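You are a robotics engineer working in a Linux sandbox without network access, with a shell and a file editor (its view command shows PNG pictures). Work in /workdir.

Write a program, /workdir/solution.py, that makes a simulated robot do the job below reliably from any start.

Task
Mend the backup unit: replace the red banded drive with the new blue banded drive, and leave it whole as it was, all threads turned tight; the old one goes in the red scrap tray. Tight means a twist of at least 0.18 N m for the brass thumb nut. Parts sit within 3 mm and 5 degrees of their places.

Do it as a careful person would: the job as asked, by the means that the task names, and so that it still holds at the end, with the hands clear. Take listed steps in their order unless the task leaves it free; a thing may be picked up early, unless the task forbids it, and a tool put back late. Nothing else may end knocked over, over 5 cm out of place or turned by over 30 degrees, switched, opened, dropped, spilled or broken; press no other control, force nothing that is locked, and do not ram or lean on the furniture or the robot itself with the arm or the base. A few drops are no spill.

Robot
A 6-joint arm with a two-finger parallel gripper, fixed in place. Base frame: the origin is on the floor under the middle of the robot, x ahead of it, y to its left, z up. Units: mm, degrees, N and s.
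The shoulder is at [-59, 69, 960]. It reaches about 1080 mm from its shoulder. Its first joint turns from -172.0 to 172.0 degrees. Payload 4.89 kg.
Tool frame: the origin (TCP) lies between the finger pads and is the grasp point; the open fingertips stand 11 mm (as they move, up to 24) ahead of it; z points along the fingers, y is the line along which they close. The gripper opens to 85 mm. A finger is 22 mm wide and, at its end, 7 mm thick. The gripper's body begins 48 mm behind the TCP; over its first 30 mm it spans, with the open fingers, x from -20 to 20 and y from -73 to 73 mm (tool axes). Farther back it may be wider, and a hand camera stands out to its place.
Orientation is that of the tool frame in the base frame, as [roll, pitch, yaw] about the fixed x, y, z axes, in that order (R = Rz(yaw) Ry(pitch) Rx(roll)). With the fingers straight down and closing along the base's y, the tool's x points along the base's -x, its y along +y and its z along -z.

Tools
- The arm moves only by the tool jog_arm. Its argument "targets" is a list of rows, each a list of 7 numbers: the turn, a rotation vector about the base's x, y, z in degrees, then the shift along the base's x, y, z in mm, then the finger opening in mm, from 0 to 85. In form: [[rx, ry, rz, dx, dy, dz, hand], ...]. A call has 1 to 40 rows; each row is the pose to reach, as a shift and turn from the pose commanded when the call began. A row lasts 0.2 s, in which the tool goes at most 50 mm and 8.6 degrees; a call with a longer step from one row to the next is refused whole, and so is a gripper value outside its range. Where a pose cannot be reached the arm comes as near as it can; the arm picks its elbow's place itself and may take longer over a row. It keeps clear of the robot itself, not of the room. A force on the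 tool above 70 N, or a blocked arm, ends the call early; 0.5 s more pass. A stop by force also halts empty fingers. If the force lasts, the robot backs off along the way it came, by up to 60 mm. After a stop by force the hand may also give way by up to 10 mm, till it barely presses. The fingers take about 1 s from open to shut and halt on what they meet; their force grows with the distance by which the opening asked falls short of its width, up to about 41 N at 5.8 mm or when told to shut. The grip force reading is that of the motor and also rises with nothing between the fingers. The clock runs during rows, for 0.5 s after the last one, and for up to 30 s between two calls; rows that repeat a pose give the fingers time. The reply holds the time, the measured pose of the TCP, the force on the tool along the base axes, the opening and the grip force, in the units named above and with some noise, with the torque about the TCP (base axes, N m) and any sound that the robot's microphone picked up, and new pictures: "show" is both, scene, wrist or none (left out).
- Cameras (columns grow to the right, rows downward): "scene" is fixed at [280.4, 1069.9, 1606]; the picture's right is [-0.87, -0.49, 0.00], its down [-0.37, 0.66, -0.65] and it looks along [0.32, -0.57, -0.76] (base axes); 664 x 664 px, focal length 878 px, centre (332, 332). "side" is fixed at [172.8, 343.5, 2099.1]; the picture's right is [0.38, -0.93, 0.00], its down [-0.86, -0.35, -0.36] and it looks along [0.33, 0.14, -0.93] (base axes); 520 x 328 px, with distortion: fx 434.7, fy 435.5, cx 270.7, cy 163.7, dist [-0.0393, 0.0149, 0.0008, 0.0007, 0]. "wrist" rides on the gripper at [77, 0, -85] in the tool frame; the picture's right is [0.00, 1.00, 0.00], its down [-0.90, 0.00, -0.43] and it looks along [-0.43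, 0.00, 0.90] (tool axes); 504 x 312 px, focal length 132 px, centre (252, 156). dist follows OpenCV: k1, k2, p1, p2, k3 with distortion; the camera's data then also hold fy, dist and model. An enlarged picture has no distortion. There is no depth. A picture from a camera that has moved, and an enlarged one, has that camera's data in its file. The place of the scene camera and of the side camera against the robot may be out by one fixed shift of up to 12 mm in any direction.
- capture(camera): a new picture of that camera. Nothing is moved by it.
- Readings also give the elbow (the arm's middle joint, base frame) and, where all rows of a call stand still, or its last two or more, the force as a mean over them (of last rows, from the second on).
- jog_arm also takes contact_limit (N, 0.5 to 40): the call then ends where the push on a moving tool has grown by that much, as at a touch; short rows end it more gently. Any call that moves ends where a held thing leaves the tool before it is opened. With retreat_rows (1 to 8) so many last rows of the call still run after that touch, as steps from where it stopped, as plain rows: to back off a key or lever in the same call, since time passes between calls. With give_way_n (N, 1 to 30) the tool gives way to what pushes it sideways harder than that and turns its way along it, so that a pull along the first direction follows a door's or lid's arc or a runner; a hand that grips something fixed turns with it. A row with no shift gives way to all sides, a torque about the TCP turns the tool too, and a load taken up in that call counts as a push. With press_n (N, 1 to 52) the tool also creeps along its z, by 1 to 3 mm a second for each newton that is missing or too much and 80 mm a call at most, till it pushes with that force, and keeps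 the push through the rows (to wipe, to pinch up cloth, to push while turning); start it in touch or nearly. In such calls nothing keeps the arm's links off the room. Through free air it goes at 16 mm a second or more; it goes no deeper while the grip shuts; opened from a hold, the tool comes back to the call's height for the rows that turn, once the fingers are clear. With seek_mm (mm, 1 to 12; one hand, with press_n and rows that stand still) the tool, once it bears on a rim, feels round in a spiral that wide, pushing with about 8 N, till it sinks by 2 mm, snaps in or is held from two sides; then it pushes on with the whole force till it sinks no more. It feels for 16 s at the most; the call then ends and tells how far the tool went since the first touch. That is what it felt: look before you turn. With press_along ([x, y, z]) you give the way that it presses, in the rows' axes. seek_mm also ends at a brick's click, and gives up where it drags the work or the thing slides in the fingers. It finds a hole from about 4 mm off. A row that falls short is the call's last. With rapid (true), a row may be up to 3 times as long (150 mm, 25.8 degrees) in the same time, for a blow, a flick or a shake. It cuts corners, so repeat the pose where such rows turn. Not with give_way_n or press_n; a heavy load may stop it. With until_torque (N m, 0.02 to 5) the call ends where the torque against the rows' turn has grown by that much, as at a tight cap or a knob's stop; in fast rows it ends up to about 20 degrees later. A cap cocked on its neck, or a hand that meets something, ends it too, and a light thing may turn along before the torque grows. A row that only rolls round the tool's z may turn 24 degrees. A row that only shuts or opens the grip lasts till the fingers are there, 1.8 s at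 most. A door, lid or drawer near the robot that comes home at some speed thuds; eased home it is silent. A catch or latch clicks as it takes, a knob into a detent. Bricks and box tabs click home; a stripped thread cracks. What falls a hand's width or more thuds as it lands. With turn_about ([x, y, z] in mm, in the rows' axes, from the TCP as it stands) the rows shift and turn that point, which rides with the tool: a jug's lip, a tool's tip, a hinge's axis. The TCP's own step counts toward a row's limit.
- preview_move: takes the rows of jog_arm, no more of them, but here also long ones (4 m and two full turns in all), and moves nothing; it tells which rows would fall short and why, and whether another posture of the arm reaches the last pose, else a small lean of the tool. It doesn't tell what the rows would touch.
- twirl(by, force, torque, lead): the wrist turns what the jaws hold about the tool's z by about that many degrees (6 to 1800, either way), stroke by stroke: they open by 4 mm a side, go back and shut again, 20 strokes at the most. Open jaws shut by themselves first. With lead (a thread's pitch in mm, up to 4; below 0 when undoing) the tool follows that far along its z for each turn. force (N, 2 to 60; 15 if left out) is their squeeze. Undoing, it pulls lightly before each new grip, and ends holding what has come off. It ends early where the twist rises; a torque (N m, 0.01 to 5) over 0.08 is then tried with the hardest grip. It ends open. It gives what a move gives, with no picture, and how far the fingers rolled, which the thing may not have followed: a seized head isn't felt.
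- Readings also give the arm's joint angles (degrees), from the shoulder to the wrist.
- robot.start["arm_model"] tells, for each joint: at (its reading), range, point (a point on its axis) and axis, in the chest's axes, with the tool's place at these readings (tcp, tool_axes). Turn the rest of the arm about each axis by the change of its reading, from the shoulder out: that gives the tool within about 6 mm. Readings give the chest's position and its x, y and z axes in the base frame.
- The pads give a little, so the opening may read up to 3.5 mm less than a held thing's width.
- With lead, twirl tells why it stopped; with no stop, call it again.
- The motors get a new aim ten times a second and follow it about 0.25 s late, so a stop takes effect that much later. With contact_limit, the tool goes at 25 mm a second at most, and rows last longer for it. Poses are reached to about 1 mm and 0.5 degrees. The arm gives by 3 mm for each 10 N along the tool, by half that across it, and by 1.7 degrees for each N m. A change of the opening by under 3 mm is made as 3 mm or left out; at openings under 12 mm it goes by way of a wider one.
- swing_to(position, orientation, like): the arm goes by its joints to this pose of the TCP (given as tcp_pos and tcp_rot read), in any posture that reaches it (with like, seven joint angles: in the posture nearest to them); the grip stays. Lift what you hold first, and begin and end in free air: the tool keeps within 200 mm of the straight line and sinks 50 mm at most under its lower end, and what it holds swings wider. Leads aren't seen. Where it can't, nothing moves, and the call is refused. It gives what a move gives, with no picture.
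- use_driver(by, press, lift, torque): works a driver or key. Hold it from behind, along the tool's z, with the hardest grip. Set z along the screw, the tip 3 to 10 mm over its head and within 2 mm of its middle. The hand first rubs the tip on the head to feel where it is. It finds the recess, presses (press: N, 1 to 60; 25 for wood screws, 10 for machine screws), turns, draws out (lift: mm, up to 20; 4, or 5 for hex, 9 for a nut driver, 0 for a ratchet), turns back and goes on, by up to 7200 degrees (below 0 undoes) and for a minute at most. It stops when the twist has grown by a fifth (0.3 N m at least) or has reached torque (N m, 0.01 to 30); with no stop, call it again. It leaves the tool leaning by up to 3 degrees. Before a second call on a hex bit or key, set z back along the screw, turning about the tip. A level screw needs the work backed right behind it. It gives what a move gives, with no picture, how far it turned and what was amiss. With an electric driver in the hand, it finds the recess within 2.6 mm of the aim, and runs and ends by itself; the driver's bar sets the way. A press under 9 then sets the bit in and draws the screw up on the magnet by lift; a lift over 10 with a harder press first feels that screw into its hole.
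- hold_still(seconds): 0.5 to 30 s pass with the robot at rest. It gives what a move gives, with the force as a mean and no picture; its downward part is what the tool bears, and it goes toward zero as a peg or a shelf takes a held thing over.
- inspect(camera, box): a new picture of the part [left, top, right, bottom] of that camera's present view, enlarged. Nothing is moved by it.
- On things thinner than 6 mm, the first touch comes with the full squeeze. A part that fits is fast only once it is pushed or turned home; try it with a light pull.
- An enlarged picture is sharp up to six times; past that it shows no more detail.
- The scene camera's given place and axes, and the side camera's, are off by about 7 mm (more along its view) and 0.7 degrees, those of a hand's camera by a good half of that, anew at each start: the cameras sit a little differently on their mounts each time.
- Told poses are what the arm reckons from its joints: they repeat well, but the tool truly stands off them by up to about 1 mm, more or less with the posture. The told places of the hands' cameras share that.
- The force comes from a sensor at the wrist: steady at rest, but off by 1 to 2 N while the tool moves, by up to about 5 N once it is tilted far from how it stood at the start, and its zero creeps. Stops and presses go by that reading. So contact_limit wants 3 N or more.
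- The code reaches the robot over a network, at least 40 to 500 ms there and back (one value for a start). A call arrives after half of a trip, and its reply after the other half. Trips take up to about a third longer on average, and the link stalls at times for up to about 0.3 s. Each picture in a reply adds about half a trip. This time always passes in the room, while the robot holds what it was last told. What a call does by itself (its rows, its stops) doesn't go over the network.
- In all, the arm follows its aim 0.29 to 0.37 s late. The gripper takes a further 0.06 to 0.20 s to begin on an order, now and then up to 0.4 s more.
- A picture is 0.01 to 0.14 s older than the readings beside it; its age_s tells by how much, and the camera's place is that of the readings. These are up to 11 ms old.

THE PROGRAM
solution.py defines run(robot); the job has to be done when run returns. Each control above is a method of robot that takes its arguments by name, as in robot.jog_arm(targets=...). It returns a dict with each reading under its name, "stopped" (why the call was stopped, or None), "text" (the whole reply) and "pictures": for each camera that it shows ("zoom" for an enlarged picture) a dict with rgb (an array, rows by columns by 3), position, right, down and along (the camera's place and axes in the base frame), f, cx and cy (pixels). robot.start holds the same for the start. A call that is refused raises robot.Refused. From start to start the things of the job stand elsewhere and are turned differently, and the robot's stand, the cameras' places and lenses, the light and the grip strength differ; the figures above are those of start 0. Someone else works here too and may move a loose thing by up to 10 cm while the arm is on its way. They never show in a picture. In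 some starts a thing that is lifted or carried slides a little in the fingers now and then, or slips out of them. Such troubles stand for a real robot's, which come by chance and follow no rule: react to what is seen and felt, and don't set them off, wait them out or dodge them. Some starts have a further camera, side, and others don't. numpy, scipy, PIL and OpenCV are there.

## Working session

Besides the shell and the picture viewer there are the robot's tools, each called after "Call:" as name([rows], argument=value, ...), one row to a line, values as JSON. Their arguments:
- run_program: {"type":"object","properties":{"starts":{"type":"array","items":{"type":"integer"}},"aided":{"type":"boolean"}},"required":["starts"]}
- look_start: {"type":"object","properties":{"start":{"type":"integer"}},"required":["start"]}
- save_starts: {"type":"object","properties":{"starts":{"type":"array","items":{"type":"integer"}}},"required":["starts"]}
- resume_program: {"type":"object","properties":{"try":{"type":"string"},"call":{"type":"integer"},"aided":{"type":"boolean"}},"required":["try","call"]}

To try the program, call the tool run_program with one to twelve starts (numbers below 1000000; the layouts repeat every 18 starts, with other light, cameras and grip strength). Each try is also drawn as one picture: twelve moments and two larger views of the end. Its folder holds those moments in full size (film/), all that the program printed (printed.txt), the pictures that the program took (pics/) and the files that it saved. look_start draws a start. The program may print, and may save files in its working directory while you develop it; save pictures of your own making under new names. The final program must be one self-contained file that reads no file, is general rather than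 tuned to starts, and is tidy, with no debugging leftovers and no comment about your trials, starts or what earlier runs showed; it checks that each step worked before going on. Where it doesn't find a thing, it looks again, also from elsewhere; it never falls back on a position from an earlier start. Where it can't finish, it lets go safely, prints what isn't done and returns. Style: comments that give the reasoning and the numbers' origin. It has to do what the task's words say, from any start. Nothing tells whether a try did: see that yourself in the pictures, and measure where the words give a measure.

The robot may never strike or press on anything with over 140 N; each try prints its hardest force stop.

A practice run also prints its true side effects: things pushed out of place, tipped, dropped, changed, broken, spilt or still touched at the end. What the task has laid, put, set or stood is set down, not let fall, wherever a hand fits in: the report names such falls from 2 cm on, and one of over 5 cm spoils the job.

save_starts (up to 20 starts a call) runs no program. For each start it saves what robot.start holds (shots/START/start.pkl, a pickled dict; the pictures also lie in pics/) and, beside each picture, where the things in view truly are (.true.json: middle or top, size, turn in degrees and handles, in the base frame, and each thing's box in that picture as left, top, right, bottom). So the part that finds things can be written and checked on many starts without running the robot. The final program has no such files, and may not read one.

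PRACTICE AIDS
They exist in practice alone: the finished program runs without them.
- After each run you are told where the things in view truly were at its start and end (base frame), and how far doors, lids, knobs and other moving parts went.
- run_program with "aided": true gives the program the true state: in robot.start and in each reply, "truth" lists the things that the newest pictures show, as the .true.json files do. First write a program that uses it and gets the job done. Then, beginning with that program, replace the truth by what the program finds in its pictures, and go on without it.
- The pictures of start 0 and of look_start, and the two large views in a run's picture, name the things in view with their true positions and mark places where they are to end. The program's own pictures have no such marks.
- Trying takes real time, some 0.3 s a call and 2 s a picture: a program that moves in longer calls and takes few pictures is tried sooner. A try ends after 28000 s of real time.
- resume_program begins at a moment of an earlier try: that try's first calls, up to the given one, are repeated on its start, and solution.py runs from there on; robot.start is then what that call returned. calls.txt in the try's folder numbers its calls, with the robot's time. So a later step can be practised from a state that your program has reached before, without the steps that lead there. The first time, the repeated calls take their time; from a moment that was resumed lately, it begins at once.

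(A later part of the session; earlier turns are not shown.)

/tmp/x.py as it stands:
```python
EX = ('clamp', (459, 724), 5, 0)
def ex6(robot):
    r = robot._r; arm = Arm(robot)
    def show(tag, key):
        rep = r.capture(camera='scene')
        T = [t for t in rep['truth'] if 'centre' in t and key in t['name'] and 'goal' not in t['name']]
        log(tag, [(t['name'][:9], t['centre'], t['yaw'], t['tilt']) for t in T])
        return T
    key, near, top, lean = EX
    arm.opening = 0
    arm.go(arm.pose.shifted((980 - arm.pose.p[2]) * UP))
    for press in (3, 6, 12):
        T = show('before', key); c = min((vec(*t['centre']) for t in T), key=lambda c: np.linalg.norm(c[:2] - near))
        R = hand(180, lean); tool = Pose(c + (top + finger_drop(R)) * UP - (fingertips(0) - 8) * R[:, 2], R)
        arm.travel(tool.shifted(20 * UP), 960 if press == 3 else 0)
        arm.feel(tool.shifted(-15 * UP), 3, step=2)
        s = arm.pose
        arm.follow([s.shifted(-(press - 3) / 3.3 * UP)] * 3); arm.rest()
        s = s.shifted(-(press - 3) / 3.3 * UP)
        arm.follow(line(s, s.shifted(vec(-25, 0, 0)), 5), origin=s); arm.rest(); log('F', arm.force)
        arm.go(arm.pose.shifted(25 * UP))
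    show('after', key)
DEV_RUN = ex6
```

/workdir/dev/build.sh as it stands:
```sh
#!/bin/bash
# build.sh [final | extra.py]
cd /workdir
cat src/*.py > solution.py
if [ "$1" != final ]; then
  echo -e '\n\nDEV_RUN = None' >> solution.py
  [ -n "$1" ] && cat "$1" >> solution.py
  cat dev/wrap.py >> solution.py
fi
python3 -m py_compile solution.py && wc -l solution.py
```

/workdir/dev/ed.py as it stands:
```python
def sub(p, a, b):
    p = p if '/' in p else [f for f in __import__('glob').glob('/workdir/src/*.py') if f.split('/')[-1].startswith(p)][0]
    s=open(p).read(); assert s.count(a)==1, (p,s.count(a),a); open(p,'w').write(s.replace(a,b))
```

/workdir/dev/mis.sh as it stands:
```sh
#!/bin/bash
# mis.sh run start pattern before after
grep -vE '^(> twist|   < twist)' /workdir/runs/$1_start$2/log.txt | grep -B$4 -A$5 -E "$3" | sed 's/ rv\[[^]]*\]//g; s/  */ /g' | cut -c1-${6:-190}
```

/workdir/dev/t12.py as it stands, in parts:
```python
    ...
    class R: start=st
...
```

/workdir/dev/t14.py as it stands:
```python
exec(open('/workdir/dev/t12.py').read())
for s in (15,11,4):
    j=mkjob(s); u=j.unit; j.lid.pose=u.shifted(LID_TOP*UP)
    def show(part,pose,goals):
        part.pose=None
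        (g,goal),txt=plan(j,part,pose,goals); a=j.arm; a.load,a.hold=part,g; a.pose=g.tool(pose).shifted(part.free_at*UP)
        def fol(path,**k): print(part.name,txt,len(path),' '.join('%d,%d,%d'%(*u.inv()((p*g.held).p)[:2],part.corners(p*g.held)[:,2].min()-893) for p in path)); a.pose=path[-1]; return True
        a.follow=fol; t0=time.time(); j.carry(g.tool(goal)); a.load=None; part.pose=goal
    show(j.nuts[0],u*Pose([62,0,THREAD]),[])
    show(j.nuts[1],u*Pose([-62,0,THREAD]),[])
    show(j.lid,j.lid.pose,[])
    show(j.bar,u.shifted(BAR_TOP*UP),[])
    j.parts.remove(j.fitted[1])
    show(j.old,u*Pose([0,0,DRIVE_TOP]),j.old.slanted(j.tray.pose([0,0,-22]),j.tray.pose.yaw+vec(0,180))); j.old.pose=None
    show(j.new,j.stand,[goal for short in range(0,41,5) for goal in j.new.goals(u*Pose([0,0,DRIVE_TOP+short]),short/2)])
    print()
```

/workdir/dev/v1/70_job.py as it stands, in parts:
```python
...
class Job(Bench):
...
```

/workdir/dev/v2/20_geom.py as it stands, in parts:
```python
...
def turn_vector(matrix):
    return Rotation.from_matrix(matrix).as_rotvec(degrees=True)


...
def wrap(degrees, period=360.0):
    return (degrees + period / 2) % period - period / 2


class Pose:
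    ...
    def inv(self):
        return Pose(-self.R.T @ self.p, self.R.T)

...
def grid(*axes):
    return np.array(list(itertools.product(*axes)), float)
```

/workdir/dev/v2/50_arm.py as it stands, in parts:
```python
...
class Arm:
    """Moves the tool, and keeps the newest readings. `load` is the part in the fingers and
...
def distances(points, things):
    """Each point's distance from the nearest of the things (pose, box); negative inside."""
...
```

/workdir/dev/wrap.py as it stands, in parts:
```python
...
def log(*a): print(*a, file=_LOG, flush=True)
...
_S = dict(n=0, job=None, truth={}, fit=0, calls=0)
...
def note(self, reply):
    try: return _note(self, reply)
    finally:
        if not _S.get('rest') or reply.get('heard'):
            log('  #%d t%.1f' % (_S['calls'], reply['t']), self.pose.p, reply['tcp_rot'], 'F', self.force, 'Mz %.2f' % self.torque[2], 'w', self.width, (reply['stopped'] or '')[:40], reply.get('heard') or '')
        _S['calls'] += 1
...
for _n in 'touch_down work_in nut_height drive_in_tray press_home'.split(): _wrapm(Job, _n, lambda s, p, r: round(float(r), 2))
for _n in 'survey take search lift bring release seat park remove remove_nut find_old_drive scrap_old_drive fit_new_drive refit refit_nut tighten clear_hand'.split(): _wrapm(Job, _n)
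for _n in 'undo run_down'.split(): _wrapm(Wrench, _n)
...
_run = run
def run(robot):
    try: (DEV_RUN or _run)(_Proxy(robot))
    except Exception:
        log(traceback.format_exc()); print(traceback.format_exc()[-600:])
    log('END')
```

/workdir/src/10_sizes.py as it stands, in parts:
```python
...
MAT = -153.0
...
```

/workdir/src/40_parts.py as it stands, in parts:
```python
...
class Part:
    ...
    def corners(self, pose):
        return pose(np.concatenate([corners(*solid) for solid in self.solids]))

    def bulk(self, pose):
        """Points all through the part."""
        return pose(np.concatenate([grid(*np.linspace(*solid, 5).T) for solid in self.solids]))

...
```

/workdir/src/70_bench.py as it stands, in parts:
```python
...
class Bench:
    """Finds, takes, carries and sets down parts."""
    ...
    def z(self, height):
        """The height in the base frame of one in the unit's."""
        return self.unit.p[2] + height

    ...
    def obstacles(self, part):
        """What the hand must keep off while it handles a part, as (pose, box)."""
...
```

```bash
cd /workdir && cat > /tmp/e4.py <<'EOF'
import sys; sys.path.insert(0,'dev')
from ed import sub
sub('40','''        """Points all through the part."""
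        return pose(np.concatenate([grid(*np.linspace(*solid, 5).T) for solid in self.solids]))
''','''        """Points all through the part, under 12 mm apart."""
        return pose(np.concatenate([grid(*(np.linspace(a, b, (b - a) // 24 * 2 + 3) for a, b in zip(*solid)))
                                    for solid in self.solids]))
''')
EOF
python3 /tmp/e4.py; python3 dev/t14.py | cut -c1-330 | sed -n 1,4p
cat > dev/drophook.py <<'EOF'

def drop_run(robot):
    rng = np.random.default_rng(int(abs(sum(robot.start['tcp_pos']) * 10 + robot.start['pictures']['wrist']['rgb'].sum())) + SEED)
    lift, follow, st = Bench.lift, Arm.follow, dict(left=None, drops={})
    LENGTH = dict(thumb=380, lid=450, clamp=520, red=640, blue=620)
    def lift_(self, part, grip):
        key = part.name.split()[0]; step = _S.get('step'); n = st['drops'].get(step, 0)
        st['left'] = rng.uniform(5, LENGTH[key]) if n == 0 and rng.random() < CHANCE.get(key, 0) else None
        lift(self, part, grip)
    def follow_(self, path, origin=None, **o):
        if st['left'] is None or not self.load or origin is not None: return follow(self, path, origin, **o)
        run = np.cumsum([np.linalg.norm(a.p - b.p) for a, b in zip([self.pose] + path, path)])
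        if run[-1] < st['left']:
            p0 = self.pose.p; r = follow(self, path, origin, **o)
            st['left'] -= run[-1] if r else np.linalg.norm(self.pose.p - p0); return r
        n = int(np.argmax(run >= st['left'])); st['left'] = None
        if n > 1 and not follow(self, path[:n - 1], None, **o): return False
        step = _S.get('step'); st['drops'][step] = 1
        rest = (path + path[-1:] * 3)[max(n - 1, 0):n + 2]
        if o: rest = [self.pose] * 2
        rows = [[*turn_vector(p.R @ self.pose.R.T), *(p.p - self.pose.p), self.hold.width + 12] for p in rest]
        at = _S['job'].unit.inv() * rest[1] * self.hold.held
        log('DROP', self.load.name, 'at', at.p, 'low %.0f' % self.load.corners(at)[:, 2].min())
        self.note(self.robot.jog_arm(targets=[[float(v) for v in r] for r in rows]))
        self.note(self.robot.hold_still(seconds=1))
        follow(self, [self.pose])
        log('DROP MISSED'); return False
    attempt = Job.attempt
    def attempt_(self, step, *a):
        _S['step'] = (step.__name__, *map(id, a)); return attempt(self, step, *a)
    Bench.lift, Arm.follow, Job.attempt = lift_, follow_, attempt_
    _run(robot)
DEV_RUN = drop_run
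EOF
python3 - <<'EOF'
s=open('/workdir/dev/wrap.py').read()
s=s.replace("'survey take search lift bring release","'survey take drag search lift bring release")
open('/workdir/dev/wrap.py','w').write(s)
EOF
(echo "SEED = 1; CHANCE = dict(thumb=0.4, lid=0.35, clamp=0.6, red=0.9, blue=0.9)"; cat dev/drophook.py) > /tmp/x.py; dev/build.sh /tmp/x.py
```

```text
thumb nut R w26 5@90>5@90 z-133 t0 18 62,0,7 62,15,7 62,31,7 62,46,3 62,62,-5 62,77,-5 62,93,-8 67,99,-29 72,105,-50 82,117,-63 92,130,-72 97,136,-87 102,142,-102 107,148,-120 112,155,-138 122,167,-138 132,180,-138 132,180,-138
thumb nut R w26 0@60>0@60 z-133 t0 18 -62,0,7 -62,15,7 -62,31,7 -62,46,4 -62,62,-5 -62,77,-5 -62,93,-8 -67,99,-29 -72,105,-50 -82,117,-64 -87,124,-85 -92,130,-106 -97,136,-122 -102,142,-138 -112,155,-138 -122,167,-138 -132,180,-138 -132,180,-138
lid R w14 0@90>0@90 z-105 t0 21 0,0,7 0,14,7 0,28,7 0,42,7 0,56,7 0,71,7 0,78,-5 0,85,-18 0,99,-18 0,106,-35 0,113,-53 0,118,-75 0,123,-97 0,128,-120 0,142,-128 0,156,-138 0,171,-138 0,185,-138 0,199,-138 0,214,-138 0,214,-138
clamp bar R w18 0@90>0@90 z-143 t0 28 0,0,7 0,14,7 0,29,7 0,37,-5 0,44,-18 0,59,-18 0,74,-19 0,81,-37 0,89,-54 -5,93,-65 -11,98,-76 -23,107,-85 -35,117,-97 -47,126,-97 -59,136,-90 -71,145,-90 -83,155,-90 -95,164,-90 -106,173,-90 -118,183,-90 -130,192,-90 -142,202,-90 -154,211,-90 -166,221,-90 -172,225,-104 -178,230,-119 -190,240
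1889 solution.py
```

Call:
run_program(starts=[2,9,18,19,21,22,23,24,29,30,33,34], aided=true)

```text
start 2: the program ran to its end; ended at 134 s after 69 calls; force stops 0; side effects: backup nut1 is still touched; picture: runs/018_start2/film.png
truly, at the start (base frame, mm): silver unit lid middle [515.0, 654.0, 859.0], turned -90.0 degrees; blue banded drive middle [515.0, 824.0, 800.0], turned -90.0 degrees; brass thumb nut middle [515.0, 716.0, 883.0], turned -90.0 degrees; brass thumb nut middle [515.0, 592.0, 883.0], turned -90.0 degrees; red scrap tray top [515.0, 449.0, 754.0], turned 90.0 degrees; red scrap tray middle [515.0, 449.0, 763.0], turned -90.0 degrees; teal staff t-shirt middle [711.0, 217.0, 796.0], its own corners (two of the hem, then the upper outer ends) [[622.0, 243.0, 746.0], [670.0, 224.0, 745.0], [614.0, 157.0, 759.0], [643.0, 167.0, 745.0]], the middle of its top edge [749.0, 220.0, 840.0], 10% lying open; white washing tub middle [712.0, 217.0, 780.0], turned -90.0 degrees
truly, at the end (base frame, mm): yellow clamp bar middle [515.0, 654.0, 865.0], turned -90.0 degrees; silver unit lid middle [515.0, 654.0, 859.0], turned -90.0 degrees; blue banded drive middle [515.0, 824.0, 800.0], turned -90.0 degrees; brass thumb nut middle [515.0, 716.0, 908.0], turned 44.0 degrees; brass thumb nut middle [515.0, 592.0, 883.0], turned -90.0 degrees; red scrap tray top [515.0, 449.0, 754.0], turned 90.0 degrees; backup unit middle [515.0, 654.0, 817.0], turned -90.0 degrees; repair parts board middle [570.0, 654.0, 760.0], turned -90.0 degrees; red scrap tray middle [515.0, 449.0, 763.0], turned -90.0 degrees; backup unit leaflet middle [846.0, 779.0, 873.0], turned -91.0 degrees; yellow cloth middle [546.0, 1099.0, 758.0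], its own corners [[460.0, 1155.0, 743.0], [496.0, 1090.0, 740.0], [592.0, 1003.0, 741.0], [550.0, 1150.0, 741.0]], 22% lying open
 = fn(self, *a, **k)
             ~~^^^^^^^^^^^^^^^
  File "solution.py", line 1317, in park
    self.set_down(self.rests(part))
                  ~~~~~~~~~~^^^^^^
  File "solution.py", line 1311, in rests
    self.spots[part] = self.free_spot(part)
                       ~~~~~~~~~~~~~~^^^^^^
  File "solution.py", line 1303, in free_spot
    score = np.minimum(room, 36) - in_lane - np.linalg.norm(points - (part.pose or part.last).p, axis=2) / 8
                                                                     ^^^^^^^^^^^^^^^^^^^^^^^^^^
AttributeError: 'NoneType' object has no attribute 'p'

start 9: the program ran to its end; ended at 149 s after 69 calls; force stops 0; side effects: backup nut1 is still touched; picture: runs/018_start9/film.png
truly, at the start (base frame, mm): silver unit lid middle [565.0, 654.0, 859.0], turned -90.0 degrees; blue banded drive middle [565.0, 824.0, 800.0], turned -90.0 degrees; brass thumb nut middle [565.0, 716.0, 883.0], turned -90.0 degrees; brass thumb nut middle [565.0, 592.0, 883.0], turned -90.0 degrees; red scrap tray top [565.0, 449.0, 754.0], turned 90.0 degrees
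truly, at the end (base frame, mm): yellow clamp bar middle [565.0, 654.0, 865.0], turned -90.0 degrees; silver unit lid middle [565.0, 654.0, 859.0], turned -90.0 degrees; blue banded drive middle [565.0, 824.0, 800.0], turned -90.0 degrees; brass thumb nut middle [565.0, 716.0, 908.0], turned 45.0 degrees; brass thumb nut middle [565.0, 592.0, 883.0], turned -90.0 degrees; red scrap tray top [565.0, 449.0, 754.0], turned 90.0 degrees; backup unit middle [565.0, 654.0, 817.0], turned -90.0 degrees; repair parts board middle [620.0, 654.0, 760.0], turned -90.0 degrees; red scrap tray middle [565.0, 449.0, 763.0], turned -90.0 degrees; backup unit leaflet middle [900.0, 648.0, 873.0], turned -85.0 degrees; yellow cloth middle [597.0, 1099.0, 758.0], its own corners [[510.0, 1155.0, 743.0], [546.0, 1090.0, 740.0], [642.0, 1003.0, 741.0], [601.0, 1150.0, 741.0]], 22% lying open
 = fn(self, *a, **k)
             ~~^^^^^^^^^^^^^^^
  File "solution.py", line 1317, in park
    self.set_down(self.rests(part))
                  ~~~~~~~~~~^^^^^^
  File "solution.py", line 1311, in rests
    self.spots[part] = self.free_spot(part)
                       ~~~~~~~~~~~~~~^^^^^^
  File "solution.py", line 1303, in free_spot
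    score = np.minimum(room, 36) - in_lane - np.linalg.norm(points - (part.pose or part.last).p, axis=2) / 8
                                                                     ^^^^^^^^^^^^^^^^^^^^^^^^^^
AttributeError: 'NoneType' object has no attribute 'p'

start 18: the program ran to its end; ended at 125 s after 68 calls; force stops 0; side effects: backup nut1 is still touched; picture: runs/018_start18/film.png
truly, at the start (base frame, mm): silver unit lid middle [615.0, 604.0, 859.0], turned -90.0 degrees; blue banded drive middle [615.0, 774.0, 800.0], turned -90.0 degrees; brass thumb nut middle [615.0, 666.0, 883.0], turned -90.0 degrees; brass thumb nut middle [615.0, 542.0, 883.0], turned -90.0 degrees; red scrap tray top [615.0, 399.0, 754.0], turned 90.0 degrees; red scrap tray middle [615.0, 399.0, 763.0], turned -90.0 degrees
truly, at the end (base frame, mm): yellow clamp bar middle [615.0, 604.0, 865.0], turned -90.0 degrees; silver unit lid middle [615.0, 604.0, 859.0], turned -90.0 degrees; blue banded drive middle [615.0, 774.0, 800.0], turned -90.0 degrees; brass thumb nut middle [615.0, 666.0, 908.0], turned 47.0 degrees; brass thumb nut middle [615.0, 542.0, 883.0], turned -90.0 degrees; red scrap tray top [615.0, 399.0, 754.0], turned 90.0 degrees; backup unit middle [615.0, 604.0, 817.0], turned -90.0 degrees; repair parts board middle [670.0, 604.0, 760.0], turned -90.0 degrees; red scrap tray middle [615.0, 399.0, 763.0], turned -90.0 degrees; backup unit leaflet middle [943.0, 535.0, 873.0], turned -81.0 degrees; yellow cloth middle [647.0, 1049.0, 758.0], its own corners [[560.0, 1105.0, 743.0], [596.0, 1040.0, 740.0], [692.0, 953.0, 741.0], [651.0, 1100.0, 741.0]], 22% lying open
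 = fn(self, *a, **k)
             ~~^^^^^^^^^^^^^^^
  File "solution.py", line 1317, in park
    self.set_down(self.rests(part))
                  ~~~~~~~~~~^^^^^^
  File "solution.py", line 1311, in rests
    self.spots[part] = self.free_spot(part)
                       ~~~~~~~~~~~~~~^^^^^^
  File "solution.py", line 1303, in free_spot
    score = np.minimum(room, 36) - in_lane - np.linalg.norm(points - (part.pose or part.last).p, axis=2) / 8
                                                                     ^^^^^^^^^^^^^^^^^^^^^^^^^^
AttributeError: 'NoneType' object has no attribute 'p'

start 19: the program ran to its end; ended at 145 s after 70 calls; force stops 0; side effects: backup nut1 is still touched; picture: runs/018_start19/film.png
truly, at the start (base frame, mm): silver unit lid middle [515.0, 654.0, 859.0], turned -90.0 degrees; blue banded drive middle [515.0, 824.0, 800.0], turned -90.0 degrees; brass thumb nut middle [515.0, 716.0, 883.0], turned -90.0 degrees; brass thumb nut middle [515.0, 592.0, 883.0], turned -90.0 degrees; red scrap tray top [515.0, 449.0, 754.0], turned 90.0 degrees; mini computer middle [545.0, 11.0, 770.0], turned -90.0 degrees; teal staff t-shirt middle [711.0, 217.0, 796.0], its own corners (two of the hem, then the upper outer ends) [[622.0, 243.0, 746.0], [670.0, 224.0, 745.0], [614.0, 157.0, 759.0], [643.0, 167.0, 745.0]], the middle of its top edge [749.0, 220.0, 840.0], 10% lying open; white washing tub middle [712.0, 217.0, 780.0], turned -90.0 degrees; white plug middle [402.0, 96.0, 744.0], turned 0.0 degrees; black plug middle [350.0, 96.0, 745.0], turned 0.0 degrees; blue plug middle [298.0, 98.0, 746.0], turned 0.0 degrees; red scrap tray middle [515.0, 449.0, 763.0], turned -90.0 degrees; red plug middle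 [246.0, 96.0, 745.0], turned 0.0 degrees; test console middle [545.0, -201.0, 796.0], turned -90.0 degrees
truly, at the end (base frame, mm): yellow clamp bar middle [515.0, 654.0, 865.0], turned -90.0 degrees; silver unit lid middle [515.0, 654.0, 859.0], turned -90.0 degrees; blue banded drive middle [515.0, 824.0, 800.0], turned -90.0 degrees; brass thumb nut middle [515.0, 716.0, 908.0], turned 44.0 degrees; brass thumb nut middle [515.0, 592.0, 883.0], turned -90.0 degrees; red scrap tray top [515.0, 449.0, 754.0], turned 90.0 degrees; backup unit middle [515.0, 654.0, 817.0], turned -90.0 degrees; repair parts board middle [570.0, 654.0, 760.0], turned -90.0 degrees; red scrap tray middle [515.0, 449.0, 763.0], turned -90.0 degrees; backup unit leaflet middle [850.0, 606.0, 873.0], turned -89.0 degrees; yellow cloth middle [546.0, 1099.0, 758.0], its own corners [[460.0, 1155.0, 743.0], [496.0, 1090.0, 740.0], [592.0, 1003.0, 741.0], [550.0, 1150.0, 741.0]], 22% lying open
 = fn(self, *a, **k)
             ~~^^^^^^^^^^^^^^^
  File "solution.py", line 1317, in park
    self.set_down(self.rests(part))
                  ~~~~~~~~~~^^^^^^
  File "solution.py", line 1311, in rests
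    self.spots[part] = self.free_spot(part)
                       ~~~~~~~~~~~~~~^^^^^^
  File "solution.py", line 1303, in free_spot
    score = np.minimum(room, 36) - in_lane - np.linalg.norm(points - (part.pose or part.last).p, axis=2) / 8
                                                                     ^^^^^^^^^^^^^^^^^^^^^^^^^^
AttributeError: 'NoneType' object has no attribute 'p'

start 21: the program ran to its end; ended at 123 s after 67 calls; force stops 0; side effects: backup nut1 is still touched; picture: runs/018_start21/film.png
truly, at the start (base frame, mm): silver unit lid middle [515.0, 604.0, 859.0], turned -90.0 degrees; blue banded drive middle [515.0, 774.0, 800.0], turned -90.0 degrees; brass thumb nut middle [515.0, 666.0, 883.0], turned -90.0 degrees; brass thumb nut middle [515.0, 542.0, 883.0], turned -90.0 degrees; red scrap tray top [515.0, 399.0, 754.0], turned 90.0 degrees; backup unit middle [515.0, 604.0, 817.0], turned -90.0 degrees; red scrap tray middle [515.0, 399.0, 763.0], turned -90.0 degrees; repair parts board middle [570.0, 604.0, 760.0], turned -90.0 degrees
truly, at the end (base frame, mm): yellow clamp bar middle [515.0, 604.0, 865.0], turned -90.0 degrees; silver unit lid middle [515.0, 604.0, 859.0], turned -90.0 degrees; blue banded drive middle [515.0, 774.0, 800.0], turned -90.0 degrees; brass thumb nut middle [514.0, 666.0, 909.0], turned 44.0 degrees; brass thumb nut middle [515.0, 542.0, 883.0], turned -90.0 degrees; red scrap tray top [515.0, 399.0, 754.0], turned 90.0 degrees; backup unit middle [515.0, 604.0, 817.0], turned -90.0 degrees; repair parts board middle [570.0, 604.0, 760.0], turned -90.0 degrees; red scrap tray middle [515.0, 399.0, 763.0], turned -90.0 degrees; backup unit leaflet middle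 [846.0, 512.0, 873.0], turned -92.0 degrees; yellow cloth middle [546.0, 1049.0, 758.0], its own corners [[460.0, 1105.0, 743.0], [496.0, 1040.0, 740.0], [592.0, 953.0, 741.0], [550.0, 1100.0, 741.0]], 22% lying open
 = fn(self, *a, **k)
             ~~^^^^^^^^^^^^^^^
  File "solution.py", line 1317, in park
    self.set_down(self.rests(part))
                  ~~~~~~~~~~^^^^^^
  File "solution.py", line 1311, in rests
    self.spots[part] = self.free_spot(part)
                       ~~~~~~~~~~~~~~^^^^^^
  File "solution.py", line 1303, in free_spot
    score = np.minimum(room, 36) - in_lane - np.linalg.norm(points - (part.pose or part.last).p, axis=2) / 8
                                                                     ^^^^^^^^^^^^^^^^^^^^^^^^^^
AttributeError: 'NoneType' object has no attribute 'p'

start 22: the program ran to its end; ended at 227 s after 87 calls; force stops 0; side effects: backup nut1 is still touched; picture: runs/018_start22/film.png
truly, at the start (base frame, mm): silver unit lid middle [565.0, 704.0, 859.0], turned -90.0 degrees; blue banded drive middle [565.0, 874.0, 800.0], turned -90.0 degrees; brass thumb nut middle [565.0, 766.0, 883.0], turned -90.0 degrees; brass thumb nut middle [565.0, 642.0, 883.0], turned -90.0 degrees; red scrap tray top [565.0, 499.0, 754.0], turned 90.0 degrees; black plug middle [400.0, 146.0, 745.0], turned 0.0 degrees; white plug middle [452.0, 146.0, 744.0], turned 0.0 degrees; blue plug middle [348.0, 148.0, 746.0], turned 0.0 degrees; red plug middle [296.0, 146.0, 745.0], turned 0.0 degrees; mini computer middle [595.0, 61.0, 770.0], turned -90.0 degrees
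truly, at the end (base frame, mm): yellow clamp bar middle [565.0, 704.0, 865.0], turned -90.0 degrees; silver unit lid middle [565.0, 704.0, 859.0], turned -90.0 degrees; blue banded drive middle [565.0, 874.0, 800.0], turned -90.0 degrees; brass thumb nut middle [565.0, 766.0, 908.0], turned -13.0 degrees; brass thumb nut middle [565.0, 642.0, 883.0], turned -90.0 degrees; red scrap tray top [565.0, 499.0, 754.0], turned 90.0 degrees; backup unit middle [565.0, 704.0, 817.0], turned -90.0 degrees; repair parts board middle [620.0, 704.0, 760.0], turned -90.0 degrees; red scrap tray middle [565.0, 499.0, 763.0], turned -90.0 degrees; backup unit leaflet middle [899.0, 722.0, 873.0], turned -85.0 degrees; yellow cloth middle [597.0, 1149.0, 758.0], its own corners [[510.0, 1205.0, 743.0], [546.0, 1140.0, 740.0], [642.0, 1053.0, 741.0], [601.0, 1200.0, 741.0]], 22% lying open
 = fn(self, *a, **k)
             ~~^^^^^^^^^^^^^^^
  File "solution.py", line 1317, in park
    self.set_down(self.rests(part))
                  ~~~~~~~~~~^^^^^^
  File "solution.py", line 1311, in rests
    self.spots[part] = self.free_spot(part)
                       ~~~~~~~~~~~~~~^^^^^^
  File "solution.py", line 1303, in free_spot
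    score = np.minimum(room, 36) - in_lane - np.linalg.norm(points - (part.pose or part.last).p, axis=2) / 8
                                                                     ^^^^^^^^^^^^^^^^^^^^^^^^^^
AttributeError: 'NoneType' object has no attribute 'p'

start 23: the program ran to its end; ended at 128 s after 67 calls; force stops 0; side effects: backup nut1 is still touched; picture: runs/018_start23/film.png
truly, at the start (base frame, mm): silver unit lid middle [515.0, 654.0, 859.0], turned -90.0 degrees; blue banded drive middle [515.0, 824.0, 800.0], turned -90.0 degrees; brass thumb nut middle [515.0, 716.0, 883.0], turned -90.0 degrees; brass thumb nut middle [515.0, 592.0, 883.0], turned -90.0 degrees; red scrap tray top [515.0, 449.0, 754.0], turned 90.0 degrees
truly, at the end (base frame, mm): yellow clamp bar middle [515.0, 654.0, 865.0], turned -90.0 degrees; silver unit lid middle [515.0, 654.0, 859.0], turned -90.0 degrees; blue banded drive middle [515.0, 824.0, 800.0], turned -90.0 degrees; brass thumb nut middle [515.0, 716.0, 909.0], turned 46.0 degrees; brass thumb nut middle [515.0, 592.0, 883.0], turned -90.0 degrees; red scrap tray top [515.0, 449.0, 754.0], turned 90.0 degrees; backup unit middle [515.0, 654.0, 817.0], turned -90.0 degrees; repair parts board middle [570.0, 654.0, 760.0], turned -90.0 degrees; red scrap tray middle [515.0, 449.0, 763.0], turned -90.0 degrees; backup unit leaflet middle [833.0, 580.0, 873.0], turned -96.0 degrees; yellow cloth middle [547.0, 1099.0, 758.0], its own corners [[460.0, 1155.0, 743.0], [496.0, 1090.0, 740.0], [592.0, 1003.0, 741.0], [551.0, 1150.0, 741.0]], 22% lying open
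 = fn(self, *a, **k)
             ~~^^^^^^^^^^^^^^^
  File "solution.py", line 1317, in park
    self.set_down(self.rests(part))
                  ~~~~~~~~~~^^^^^^
  File "solution.py", line 1311, in rests
    self.spots[part] = self.free_spot(part)
                       ~~~~~~~~~~~~~~^^^^^^
  File "solution.py", line 1303, in free_spot
    score = np.minimum(room, 36) - in_lane - np.linalg.norm(points - (part.pose or part.last).p, axis=2) / 8
                                                                     ^^^^^^^^^^^^^^^^^^^^^^^^^^
AttributeError: 'NoneType' object has no attribute 'p'

start 24: the program ran to its end; ended at 142 s after 67 calls; force stops 0; side effects: backup nut1 is still touched; picture: runs/018_start24/film.png
truly, at the start (base frame, mm): silver unit lid middle [515.0, 654.0, 859.0], turned -90.0 degrees; blue banded drive middle [515.0, 824.0, 800.0], turned -90.0 degrees; brass thumb nut middle [515.0, 716.0, 883.0], turned -90.0 degrees; brass thumb nut middle [515.0, 592.0, 883.0], turned -90.0 degrees; red scrap tray top [515.0, 449.0, 754.0], turned 90.0 degrees; red scrap tray middle [515.0, 449.0, 763.0], turned -90.0 degrees; white plug middle [402.0, 96.0, 744.0], turned 0.0 degrees; black plug middle [350.0, 96.0, 745.0], turned 0.0 degrees; blue plug middle [298.0, 98.0, 746.0], turned 0.0 degrees; red plug middle [246.0, 96.0, 745.0], turned 0.0 degrees
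truly, at the end (base frame, mm): yellow clamp bar middle [515.0, 654.0, 865.0], turned -90.0 degrees; silver unit lid middle [515.0, 654.0, 859.0], turned -90.0 degrees; blue banded drive middle [515.0, 824.0, 800.0], turned -90.0 degrees; brass thumb nut middle [515.0, 716.0, 908.0], turned 45.0 degrees; brass thumb nut middle [515.0, 592.0, 883.0], turned -90.0 degrees; red scrap tray top [515.0, 449.0, 754.0], turned 90.0 degrees; backup unit middle [515.0, 654.0, 817.0], turned -90.0 degrees; repair parts board middle [570.0, 654.0, 760.0], turned -90.0 degrees; red scrap tray middle [515.0, 449.0, 763.0], turned -90.0 degrees; backup unit leaflet middle [824.0, 721.0, 873.0], turned -90.0 degrees; yellow cloth middle [547.0, 1099.0, 758.0], its own corners [[460.0, 1155.0, 743.0], [496.0, 1090.0, 740.0], [592.0, 1003.0, 741.0], [551.0, 1150.0, 741.0]], 22% lying open
 = fn(self, *a, **k)
             ~~^^^^^^^^^^^^^^^
  File "solution.py", line 1317, in park
    self.set_down(self.rests(part))
                  ~~~~~~~~~~^^^^^^
  File "solution.py", line 1311, in rests
    self.spots[part] = self.free_spot(part)
                       ~~~~~~~~~~~~~~^^^^^^
  File "solution.py", line 1303, in free_spot
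    score = np.minimum(room, 36) - in_lane - np.linalg.norm(points - (part.pose or part.last).p, axis=2) / 8
                                                                     ^^^^^^^^^^^^^^^^^^^^^^^^^^
AttributeError: 'NoneType' object has no attribute 'p'

start 29: the program ran to its end; ended at 124 s after 68 calls; force stops 0; side effects: backup nut1 is still touched; picture: runs/018_start29/film.png
truly, at the start (base frame, mm): silver unit lid middle [565.0, 554.0, 859.0], turned -90.0 degrees; blue banded drive middle [565.0, 724.0, 800.0], turned -90.0 degrees; brass thumb nut middle [565.0, 616.0, 883.0], turned -90.0 degrees; brass thumb nut middle [565.0, 492.0, 883.0], turned -90.0 degrees; red scrap tray top [565.0, 349.0, 754.0], turned 90.0 degrees; teal staff t-shirt middle [761.0, 117.0, 796.0], its own corners (two of the hem, then the upper outer ends) [[672.0, 143.0, 746.0], [720.0, 124.0, 745.0], [664.0, 57.0, 759.0], [693.0, 67.0, 745.0]], the middle of its top edge [799.0, 120.0, 840.0], 10% lying open; white plug middle [452.0, -4.0, 744.0], turned 0.0 degrees; mini computer middle [595.0, -89.0, 770.0], turned -90.0 degrees; white washing tub middle [762.0, 117.0, 780.0], turned -90.0 degrees; black plug middle [400.0, -4.0, 745.0], turned 0.0 degrees; red scrap tray middle [565.0, 349.0, 763.0], turned -90.0 degrees; blue plug middle [348.0, -2.0, 746.0], turned 0.0 degrees
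truly, at the end (base frame, mm): yellow clamp bar middle [565.0, 554.0, 865.0], turned -90.0 degrees; silver unit lid middle [565.0, 554.0, 859.0], turned -90.0 degrees; blue banded drive middle [565.0, 724.0, 800.0], turned -90.0 degrees; brass thumb nut middle [565.0, 616.0, 908.0], turned 46.0 degrees; brass thumb nut middle [565.0, 492.0, 883.0], turned -90.0 degrees; red scrap tray top [565.0, 349.0, 754.0], turned 90.0 degrees; backup unit middle [565.0, 554.0, 817.0], turned -90.0 degrees; repair parts board middle [620.0, 554.0, 760.0], turned -90.0 degrees; red scrap tray middle [565.0, 349.0, 763.0], turned -90.0 degrees; backup unit leaflet middle [890.0, 587.0, 873.0], turned -85.0 degrees; yellow cloth middle [596.0, 999.0, 758.0], its own corners [[510.0, 1055.0, 743.0], [546.0, 990.0, 740.0], [642.0, 903.0, 741.0], [600.0, 1050.0, 741.0]], 22% lying open
 = fn(self, *a, **k)
             ~~^^^^^^^^^^^^^^^
  File "solution.py", line 1317, in park
    self.set_down(self.rests(part))
                  ~~~~~~~~~~^^^^^^
  File "solution.py", line 1311, in rests
    self.spots[part] = self.free_spot(part)
                       ~~~~~~~~~~~~~~^^^^^^
  File "solution.py", line 1303, in free_spot
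    score = np.minimum(room, 36) - in_lane - np.linalg.norm(points - (part.pose or part.last).p, axis=2) / 8
                                                                     ^^^^^^^^^^^^^^^^^^^^^^^^^^
AttributeError: 'NoneType' object has no attribute 'p'

start 30: the program ran to its end; ended at 234 s after 82 calls; force stops 0; side effects: backup nut1 is still touched; picture: runs/018_start30/film.png
truly, at the start (base frame, mm): silver unit lid middle [515.0, 704.0, 859.0], turned -90.0 degrees; blue banded drive middle [515.0, 874.0, 800.0], turned -90.0 degrees; brass thumb nut middle [515.0, 766.0, 883.0], turned -90.0 degrees; brass thumb nut middle [515.0, 642.0, 883.0], turned -90.0 degrees; red scrap tray top [515.0, 499.0, 754.0], turned 90.0 degrees
truly, at the end (base frame, mm): yellow clamp bar middle [515.0, 704.0, 865.0], turned -90.0 degrees; silver unit lid middle [515.0, 704.0, 859.0], turned -90.0 degrees; blue banded drive middle [515.0, 874.0, 800.0], turned -90.0 degrees; brass thumb nut middle [516.0, 766.0, 908.0], turned 127.0 degrees; brass thumb nut middle [515.0, 642.0, 883.0], turned -90.0 degrees; red scrap tray top [515.0, 499.0, 754.0], turned 90.0 degrees; backup unit middle [515.0, 704.0, 817.0], turned -90.0 degrees; repair parts board middle [570.0, 704.0, 760.0], turned -90.0 degrees; red scrap tray middle [515.0, 499.0, 763.0], turned -90.0 degrees; backup unit leaflet middle [835.0, 827.0, 873.0], turned -88.0 degrees; yellow cloth middle [547.0, 1149.0, 758.0], its own corners [[460.0, 1205.0, 743.0], [496.0, 1140.0, 740.0], [592.0, 1053.0, 741.0], [551.0, 1200.0, 741.0]], 22% lying open
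 = fn(self, *a, **k)
             ~~^^^^^^^^^^^^^^^
  File "solution.py", line 1317, in park
    self.set_down(self.rests(part))
                  ~~~~~~~~~~^^^^^^
  File "solution.py", line 1311, in rests
    self.spots[part] = self.free_spot(part)
                       ~~~~~~~~~~~~~~^^^^^^
  File "solution.py", line 1303, in free_spot
    score = np.minimum(room, 36) - in_lane - np.linalg.norm(points - (part.pose or part.last).p, axis=2) / 8
                                                                     ^^^^^^^^^^^^^^^^^^^^^^^^^^
AttributeError: 'NoneType' object has no attribute 'p'

start 33: the program ran to its end; ended at 219 s after 83 calls; force stops 0; side effects: backup nut1 is still touched; picture: runs/018_start33/film.png
truly, at the start (base frame, mm): silver unit lid middle [615.0, 654.0, 859.0], turned -90.0 degrees; blue banded drive middle [615.0, 824.0, 800.0], turned -90.0 degrees; brass thumb nut middle [615.0, 716.0, 883.0], turned -90.0 degrees; brass thumb nut middle [615.0, 592.0, 883.0], turned -90.0 degrees; red scrap tray top [615.0, 449.0, 754.0], turned 90.0 degrees; red scrap tray middle [615.0, 449.0, 763.0], turned -90.0 degrees; white plug middle [502.0, 96.0, 744.0], turned 0.0 degrees; black plug middle [450.0, 96.0, 745.0], turned 0.0 degrees
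truly, at the end (base frame, mm): yellow clamp bar middle [615.0, 654.0, 865.0], turned -90.0 degrees; silver unit lid middle [615.0, 654.0, 859.0], turned -90.0 degrees; blue banded drive middle [615.0, 824.0, 800.0], turned -90.0 degrees; brass thumb nut middle [616.0, 716.0, 907.0], turned -144.0 degrees; brass thumb nut middle [615.0, 592.0, 883.0], turned -90.0 degrees; red scrap tray top [615.0, 449.0, 754.0], turned 90.0 degrees; backup unit middle [615.0, 654.0, 817.0], turned -90.0 degrees; repair parts board middle [670.0, 654.0, 760.0], turned -90.0 degrees; red scrap tray middle [615.0, 449.0, 763.0], turned -90.0 degrees; backup unit leaflet middle [962.0, 703.0, 873.0], turned -88.0 degrees; yellow cloth middle [647.0, 1099.0, 758.0], its own corners [[560.0, 1155.0, 743.0], [596.0, 1090.0, 740.0], [692.0, 1003.0, 741.0], [651.0, 1150.0, 741.0]], 22% lying open
 = fn(self, *a, **k)
             ~~^^^^^^^^^^^^^^^
  File "solution.py", line 1317, in park
    self.set_down(self.rests(part))
                  ~~~~~~~~~~^^^^^^
  File "solution.py", line 1311, in rests
    self.spots[part] = self.free_spot(part)
                       ~~~~~~~~~~~~~~^^^^^^
  File "solution.py", line 1303, in free_spot
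    score = np.minimum(room, 36) - in_lane - np.linalg.norm(points - (part.pose or part.last).p, axis=2) / 8
                                                                     ^^^^^^^^^^^^^^^^^^^^^^^^^^
AttributeError: 'NoneType' object has no attribute 'p'

start 34: the program ran to its end; ended at 229 s after 79 calls; force stops 0; side effects: backup nut1 is still touched; picture: runs/018_start34/film.png
truly, at the start (base frame, mm): silver unit lid middle [615.0, 654.0, 859.0], turned -90.0 degrees; blue banded drive middle [615.0, 824.0, 800.0], turned -90.0 degrees; brass thumb nut middle [615.0, 716.0, 883.0], turned -90.0 degrees; brass thumb nut middle [615.0, 592.0, 883.0], turned -90.0 degrees; red scrap tray top [615.0, 449.0, 754.0], turned 90.0 degrees
truly, at the end (base frame, mm): yellow clamp bar middle [615.0, 654.0, 865.0], turned -90.0 degrees; silver unit lid middle [615.0, 654.0, 859.0], turned -90.0 degrees; blue banded drive middle [615.0, 824.0, 800.0], turned -90.0 degrees; brass thumb nut middle [615.0, 716.0, 908.0], turned -143.0 degrees; brass thumb nut middle [615.0, 592.0, 883.0], turned -90.0 degrees; red scrap tray top [615.0, 449.0, 754.0], turned 90.0 degrees; backup unit middle [615.0, 654.0, 817.0], turned -90.0 degrees; repair parts board middle [670.0, 654.0, 760.0], turned -90.0 degrees; red scrap tray middle [615.0, 449.0, 763.0], turned -90.0 degrees; backup unit leaflet middle [943.0, 605.0, 873.0], turned -89.0 degrees; yellow cloth middle [647.0, 1099.0, 758.0], its own corners [[560.0, 1155.0, 743.0], [596.0, 1090.0, 740.0], [692.0, 1003.0, 741.0], [651.0, 1150.0, 741.0]], 22% lying open
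 = fn(self, *a, **k)
             ~~^^^^^^^^^^^^^^^
  File "solution.py", line 1317, in park
    self.set_down(self.rests(part))
                  ~~~~~~~~~~^^^^^^
  File "solution.py", line 1311, in rests
    self.spots[part] = self.free_spot(part)
                       ~~~~~~~~~~~~~~^^^^^^
  File "solution.py", line 1303, in free_spot
    score = np.minimum(room, 36) - in_lane - np.linalg.norm(points - (part.pose or part.last).p, axis=2) / 8
                                                                     ^^^^^^^^^^^^^^^^^^^^^^^^^^
AttributeError: 'NoneType' object has no attribute 'p'
```

```bash
cd /workdir && cat > /tmp/e5.py <<'EOF'
import sys; sys.path.insert(0,'dev')
from ed import sub
sub('70','''        arm.load, arm.hold = part, grip
''','''        arm.load, arm.hold = part, grip
        part.pose, part.last = None, arm.load_pose
''')
sub('80','''            nut.pose, nut.threaded = None, False
            self.lift(nut, grip)''','''            nut.threaded = False
            self.lift(nut, grip)''')
EOF
python3 /tmp/e5.py; sed -i 's/print(traceback.format_exc()\[-600:\])/print(traceback.format_exc()[-120:])/' dev/wrap.py; dev/build.sh /tmp/x.py
```

```text
1890 solution.py
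```

Call:
run_program(starts=[2,9], aided=true)

```text
start 2: the program ran to its end; ended at 537 s after 298 calls; force stops 0; side effects: none; picture: runs/019_start2/film.png
truly, at the start (base frame, mm): silver unit lid middle [515.0, 654.0, 859.0], turned -90.0 degrees; blue banded drive middle [515.0, 824.0, 800.0], turned -90.0 degrees; brass thumb nut middle [515.0, 716.0, 883.0], turned -90.0 degrees; brass thumb nut middle [515.0, 592.0, 883.0], turned -90.0 degrees; red scrap tray top [515.0, 449.0, 754.0], turned 90.0 degrees; red scrap tray middle [515.0, 449.0, 763.0], turned -90.0 degrees; teal staff t-shirt middle [711.0, 217.0, 796.0], its own corners (two of the hem, then the upper outer ends) [[622.0, 243.0, 746.0], [670.0, 224.0, 745.0], [614.0, 157.0, 759.0], [643.0, 167.0, 745.0]], the middle of its top edge [749.0, 220.0, 840.0], 10% lying open; white washing tub middle [712.0, 217.0, 780.0], turned -90.0 degrees
truly, at the end (base frame, mm): yellow clamp bar middle [270.0, 467.0, 745.0], turned -90.0 degrees; silver unit lid middle [299.0, 656.0, 774.0], turned -90.0 degrees; blue banded drive middle [515.0, 686.0, 810.0], turned -90.0 degrees; blue banded drive middle [515.0, 824.0, 800.0], turned -90.0 degrees; blue banded drive middle [515.0, 622.0, 810.0], turned -90.0 degrees; brass thumb nut middle [336.0, 788.0, 750.0], turned 46.0 degrees; brass thumb nut middle [334.0, 523.0, 750.0], turned 48.0 degrees; red banded drive middle [515.0, 449.0, 759.0], turned -62.0 degrees; red scrap tray top [515.0, 449.0, 754.0], turned 90.0 degrees; red scrap tray middle [515.0, 449.0, 763.0], turned -90.0 degrees; teal staff t-shirt middle [711.0, 217.0, 796.0], its own corners (two of the hem, then the upper outer ends)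 [[622.0, 243.0, 746.0], [670.0, 224.0, 745.0], [614.0, 157.0, 759.0], [643.0, 167.0, 745.0]], the middle of its top edge [749.0, 220.0, 840.0], 10% lying open; backup unit middle [515.0, 654.0, 817.0], turned -90.0 degrees; white washing tub middle [712.0, 217.0, 780.0], turned -90.0 degrees; white plug middle [402.0, 96.0, 744.0], turned 0.0 degrees; repair parts board middle [570.0, 654.0, 760.0], turned -90.0 degrees; black plug middle [350.0, 96.0, 745.0], turned 0.0 degrees
Stopped: the blue banded drive is not to be found. Not done: put in the new drive; put back the clamp bar; put back the lid; put back the first nut; put back the second nut; tighten the second nut; tighten the first nut.

start 9: the program ran to its end; ended at 968 s after 427 calls; force stops 0; side effects: none; picture: runs/019_start9/film.png
truly, at the start (base frame, mm): silver unit lid middle [565.0, 654.0, 859.0], turned -90.0 degrees; blue banded drive middle [565.0, 824.0, 800.0], turned -90.0 degrees; brass thumb nut middle [565.0, 716.0, 883.0], turned -90.0 degrees; brass thumb nut middle [565.0, 592.0, 883.0], turned -90.0 degrees; red scrap tray top [565.0, 449.0, 754.0], turned 90.0 degrees
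truly, at the end (base frame, mm): silver unit lid middle [564.0, 654.0, 858.0], turned -90.0 degrees; blue banded drive middle [565.0, 654.0, 810.0], turned -90.0 degrees; brass thumb nut middle [565.0, 716.0, 883.0], turned 12.0 degrees; brass thumb nut middle [565.0, 592.0, 883.0], turned 14.0 degrees; red banded drive middle [565.0, 449.0, 759.0], turned -67.0 degrees; red scrap tray top [565.0, 449.0, 754.0], turned 90.0 degrees; backup unit middle [565.0, 654.0, 817.0], turned -90.0 degrees; repair parts board middle [620.0, 654.0, 760.0], turned -90.0 degrees; red scrap tray middle [565.0, 449.0, 763.0], turned -90.0 degrees; backup unit leaflet middle [900.0, 648.0, 873.0], turned -85.0 degrees
Trying again: the lid slipped out of the fingers.
The drive is replaced, the unit is closed and both nuts are tight.
```

```bash
cd /workdir; cat > dev/sum.sh <<'EOF'
#!/bin/bash
for f in /workdir/runs/$1_start*/log.txt; do echo "== $(basename $(dirname $f))"; grep -E "^DROP|^!!|^> drag|Error" $f | sed 's/  */ /g; s/!! Mishap /! /; s/ out of the fingers//; s/ banded drive//' | grep -v "slipped" | uniq -c | sed 's/^ *1 //; s/^ *//' | tr '\n' ';' | cut -c1-${2:-900}; echo; done
EOF
chmod +x dev/sum.sh; dev/sum.sh 019
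```

```text
== 019_start2
!! Unfinished the blue is not to be found;

== 019_start9
```

```bash
cd /workdir && dev/mis.sh 019 2 "> search blue" 0 14 200 | grep -vE "^ #"; dev/mis.sh 019 9 "> search blue" 0 14 200 | grep -vE "^ #"; dev/mis.sh 019 9 "> tighten" 0 22 120 | tail -24
```

```text
> search blue banded drive []
> examine blue banded drive []
 ident30 share 0.83 moved [-0.1 -0.8 -0.5] -> [515.3 824.9 848.8] yaw 90.7 tilt 4.6 (9.9s)
 < examine None TRUE [515.0, 686.0, 810.0] y-90.0 t0 | [515.0, 824.0, 800.0] y-90.0 t0
> examine blue banded drive []
 ident31 share 0.83 moved [ 2. 0.8 -7. ] -> [515.5 823.9 849.9] yaw 90.4 tilt 2.2 (7.9s)
 < examine None TRUE [515.0, 686.0, 810.0] y-90.0 t0 | [515.0, 824.0, 800.0] y-90.0 t0
> examine blue banded drive []
> search blue banded drive []
> examine blue banded drive []
 ident33 share 0.73 moved [-0.2 -2.2 1.5] -> [564. 823.4 849.4] yaw 90.7 tilt 0.0 (8.1s)
 < examine [564. 823.4 849.4] yaw 90.7 tilt 0.0 TRUE [565.0, 686.0, 810.0] y-90.0 t0 | [565.0, 824.0, 800.0] y-90.0 t0
 < choose w70 goal [564.8 653.8 859.7] yaw 90.2 tilt 0.0 tool 20@90
 fit34 share 0.59 moved [ 1. 0.2 -1.9] -> [565. 823.6 847.5] yaw 90.2 tilt 0.0 (0.2s)
 < confirm [565. 823.6 847.5] yaw 90.2 tilt 0.0 TRUE [565.0, 824.0, 800.0] y-90.0 t0
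 fit35 share 0.68 moved [-0.1 -0.3 -0.3] -> [564.8 823.4 847.2] yaw 90.1 tilt 0.0 (0.2s)
 #407 t933.7 [564.6 591.6 900.2] [-179.7, 0.2, -123.5] F [-0.6 -0. 0. ] Mz 0.00 w 38.0 
 #408 t935.2 [564.6 591.6 900.2] [-179.6, 0.2, -140.5] F [-0.7 0.6 -0.1] Mz 0.00 w 38.0 
 #409 t936.6 [565. 592.4 931. ] [179.8, 0.1, -140.5] F [-0.3 0.2 -0.1] Mz 0.01 w 38.0 
> tighten thumb nut [62.0]
 #410 t938.5 [565.2 715.3 932.2] [-179.9, -0.5, -135.1] F [0.1 0.1 0. ] Mz 0.01 w 38.0 
 #411 t941.0 [564.2 716. 900.4] [180.0, 0.0, -135.1] F [-0.2 0.3 0.4] Mz 0.01 w 38.0 
 #412 t942.4 [564.6 715.8 900.2] [180.0, 0.0, -135.1] F [-0.3 0. 0.8] Mz 0.02 w 38.0 
 #413 t944.1 [564.6 715.8 900.3] [179.9, 0.0, -90.3] F [0.4 0.5 0.5] Mz 0.02 w 38.0 
 #414 t946.1 [564.9 715.8 900.2] [179.9, 0.0, -93.8] F [-0.1 -0.2 1.2] Mz 0.25 w 25.8 
 #415 t947.6 [564.9 715.8 900.1] [179.9, 0.0, -97.7] F [-0.4 0.2 0.4] Mz 0.28 w 25.8 
 #416 t949.1 [564.9 715.8 899.9] [179.9, 0.0, -101.8] F [0.1 0.3 0.3] Mz 0.22 w 25.8 
 #417 t950.5 [564.9 715.8 899.6] [179.9, 0.0, -106.0] F [-0.2 0.2 0.3] Mz 0.14 w 25.5 
 #418 t952.9 [564.9 715.8 899.2] [179.9, 0.0, -110.1] F [-0.3 -0.5 -1.2] Mz 0.10 w 25.5 
 #419 t954.4 [564.9 715.8 899.2] [180.0, -0.1, -113.9] F [-1.1 -0.4 -2. ] Mz 0.25 w 25.1 
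 #420 t955.8 [565. 715.9 899.2] [-180.0, -0.1, -117.6] F [-0.8 -0.4 -2. ] Mz 0.34 w 24.7 
 #421 t957.3 [565. 715.9 899.2] [-180.0, 0.1, -121.4] F [-0.7 -0.6 -1.8] Mz 0.36 w 25.1 
 #422 t958.7 [565.1 716. 899.2] [180.0, 0.0, -125.5] F [-0.3 -0.3 -2.2] Mz 0.42 w 25.1 
 #423 t961.5 [564.8 715.8 900.2] [180.0, 0.0, -126.2] F [-0.1 0.1 -0.8] Mz 0.01 w 38.0 
 #424 t963.0 [564.8 715.8 900.3] [-179.9, 0.0, -135.1] F [0.4 0. 0.2] Mz 0.01 w 38.0 
 #425 t964.4 [564.7 715.5 930.7] [-179.9, 0.0, -135.1] F [ 0. 0.2 -0.3] Mz 0.01 w 38.0 
> clear_hand [120.0]
 #426 t966.1 [564.8 715.6 931.5] [180.0, 0.3, -135.4] F [ 0.1 0.2 -0.3] Mz 0.01 w 52.1 
 #427 t967.7 [ 558.6 707.6 1012.2] [180.0, 0.3, -135.4] F [ 0.3 0.5 -0.7] Mz 0.00 w 52.1 
END
```

```bash
cd /workdir && cat > /tmp/e6.py <<'EOF'
import sys; sys.path.insert(0,'dev')
from ed import sub
sub('70','''        gaps = distances(part.bulk(pose), self.obstacles(part))
''','''        bulk = part.bulk(pose)
        rests = distances(bulk, self.obstacles(part)).min() < 9 and bulk[:, 2].min() > self.z(MAT - 9)
''')
sub('70','if share > 0.62 and -9 < gaps.min() < 9 and not known','if share > 0.62 and rests and not known')
EOF
python3 /tmp/e6.py; sed -i 's/Bench.lift/Job.lift/g' dev/drophook.py; (echo "SEED = 1; CHANCE = dict(thumb=0.4, lid=0.35, clamp=0.6, red=0.9, blue=0.9)"; cat dev/drophook.py) > /tmp/x.py; dev/build.sh /tmp/x.py
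```

```text
1891 solution.py
```

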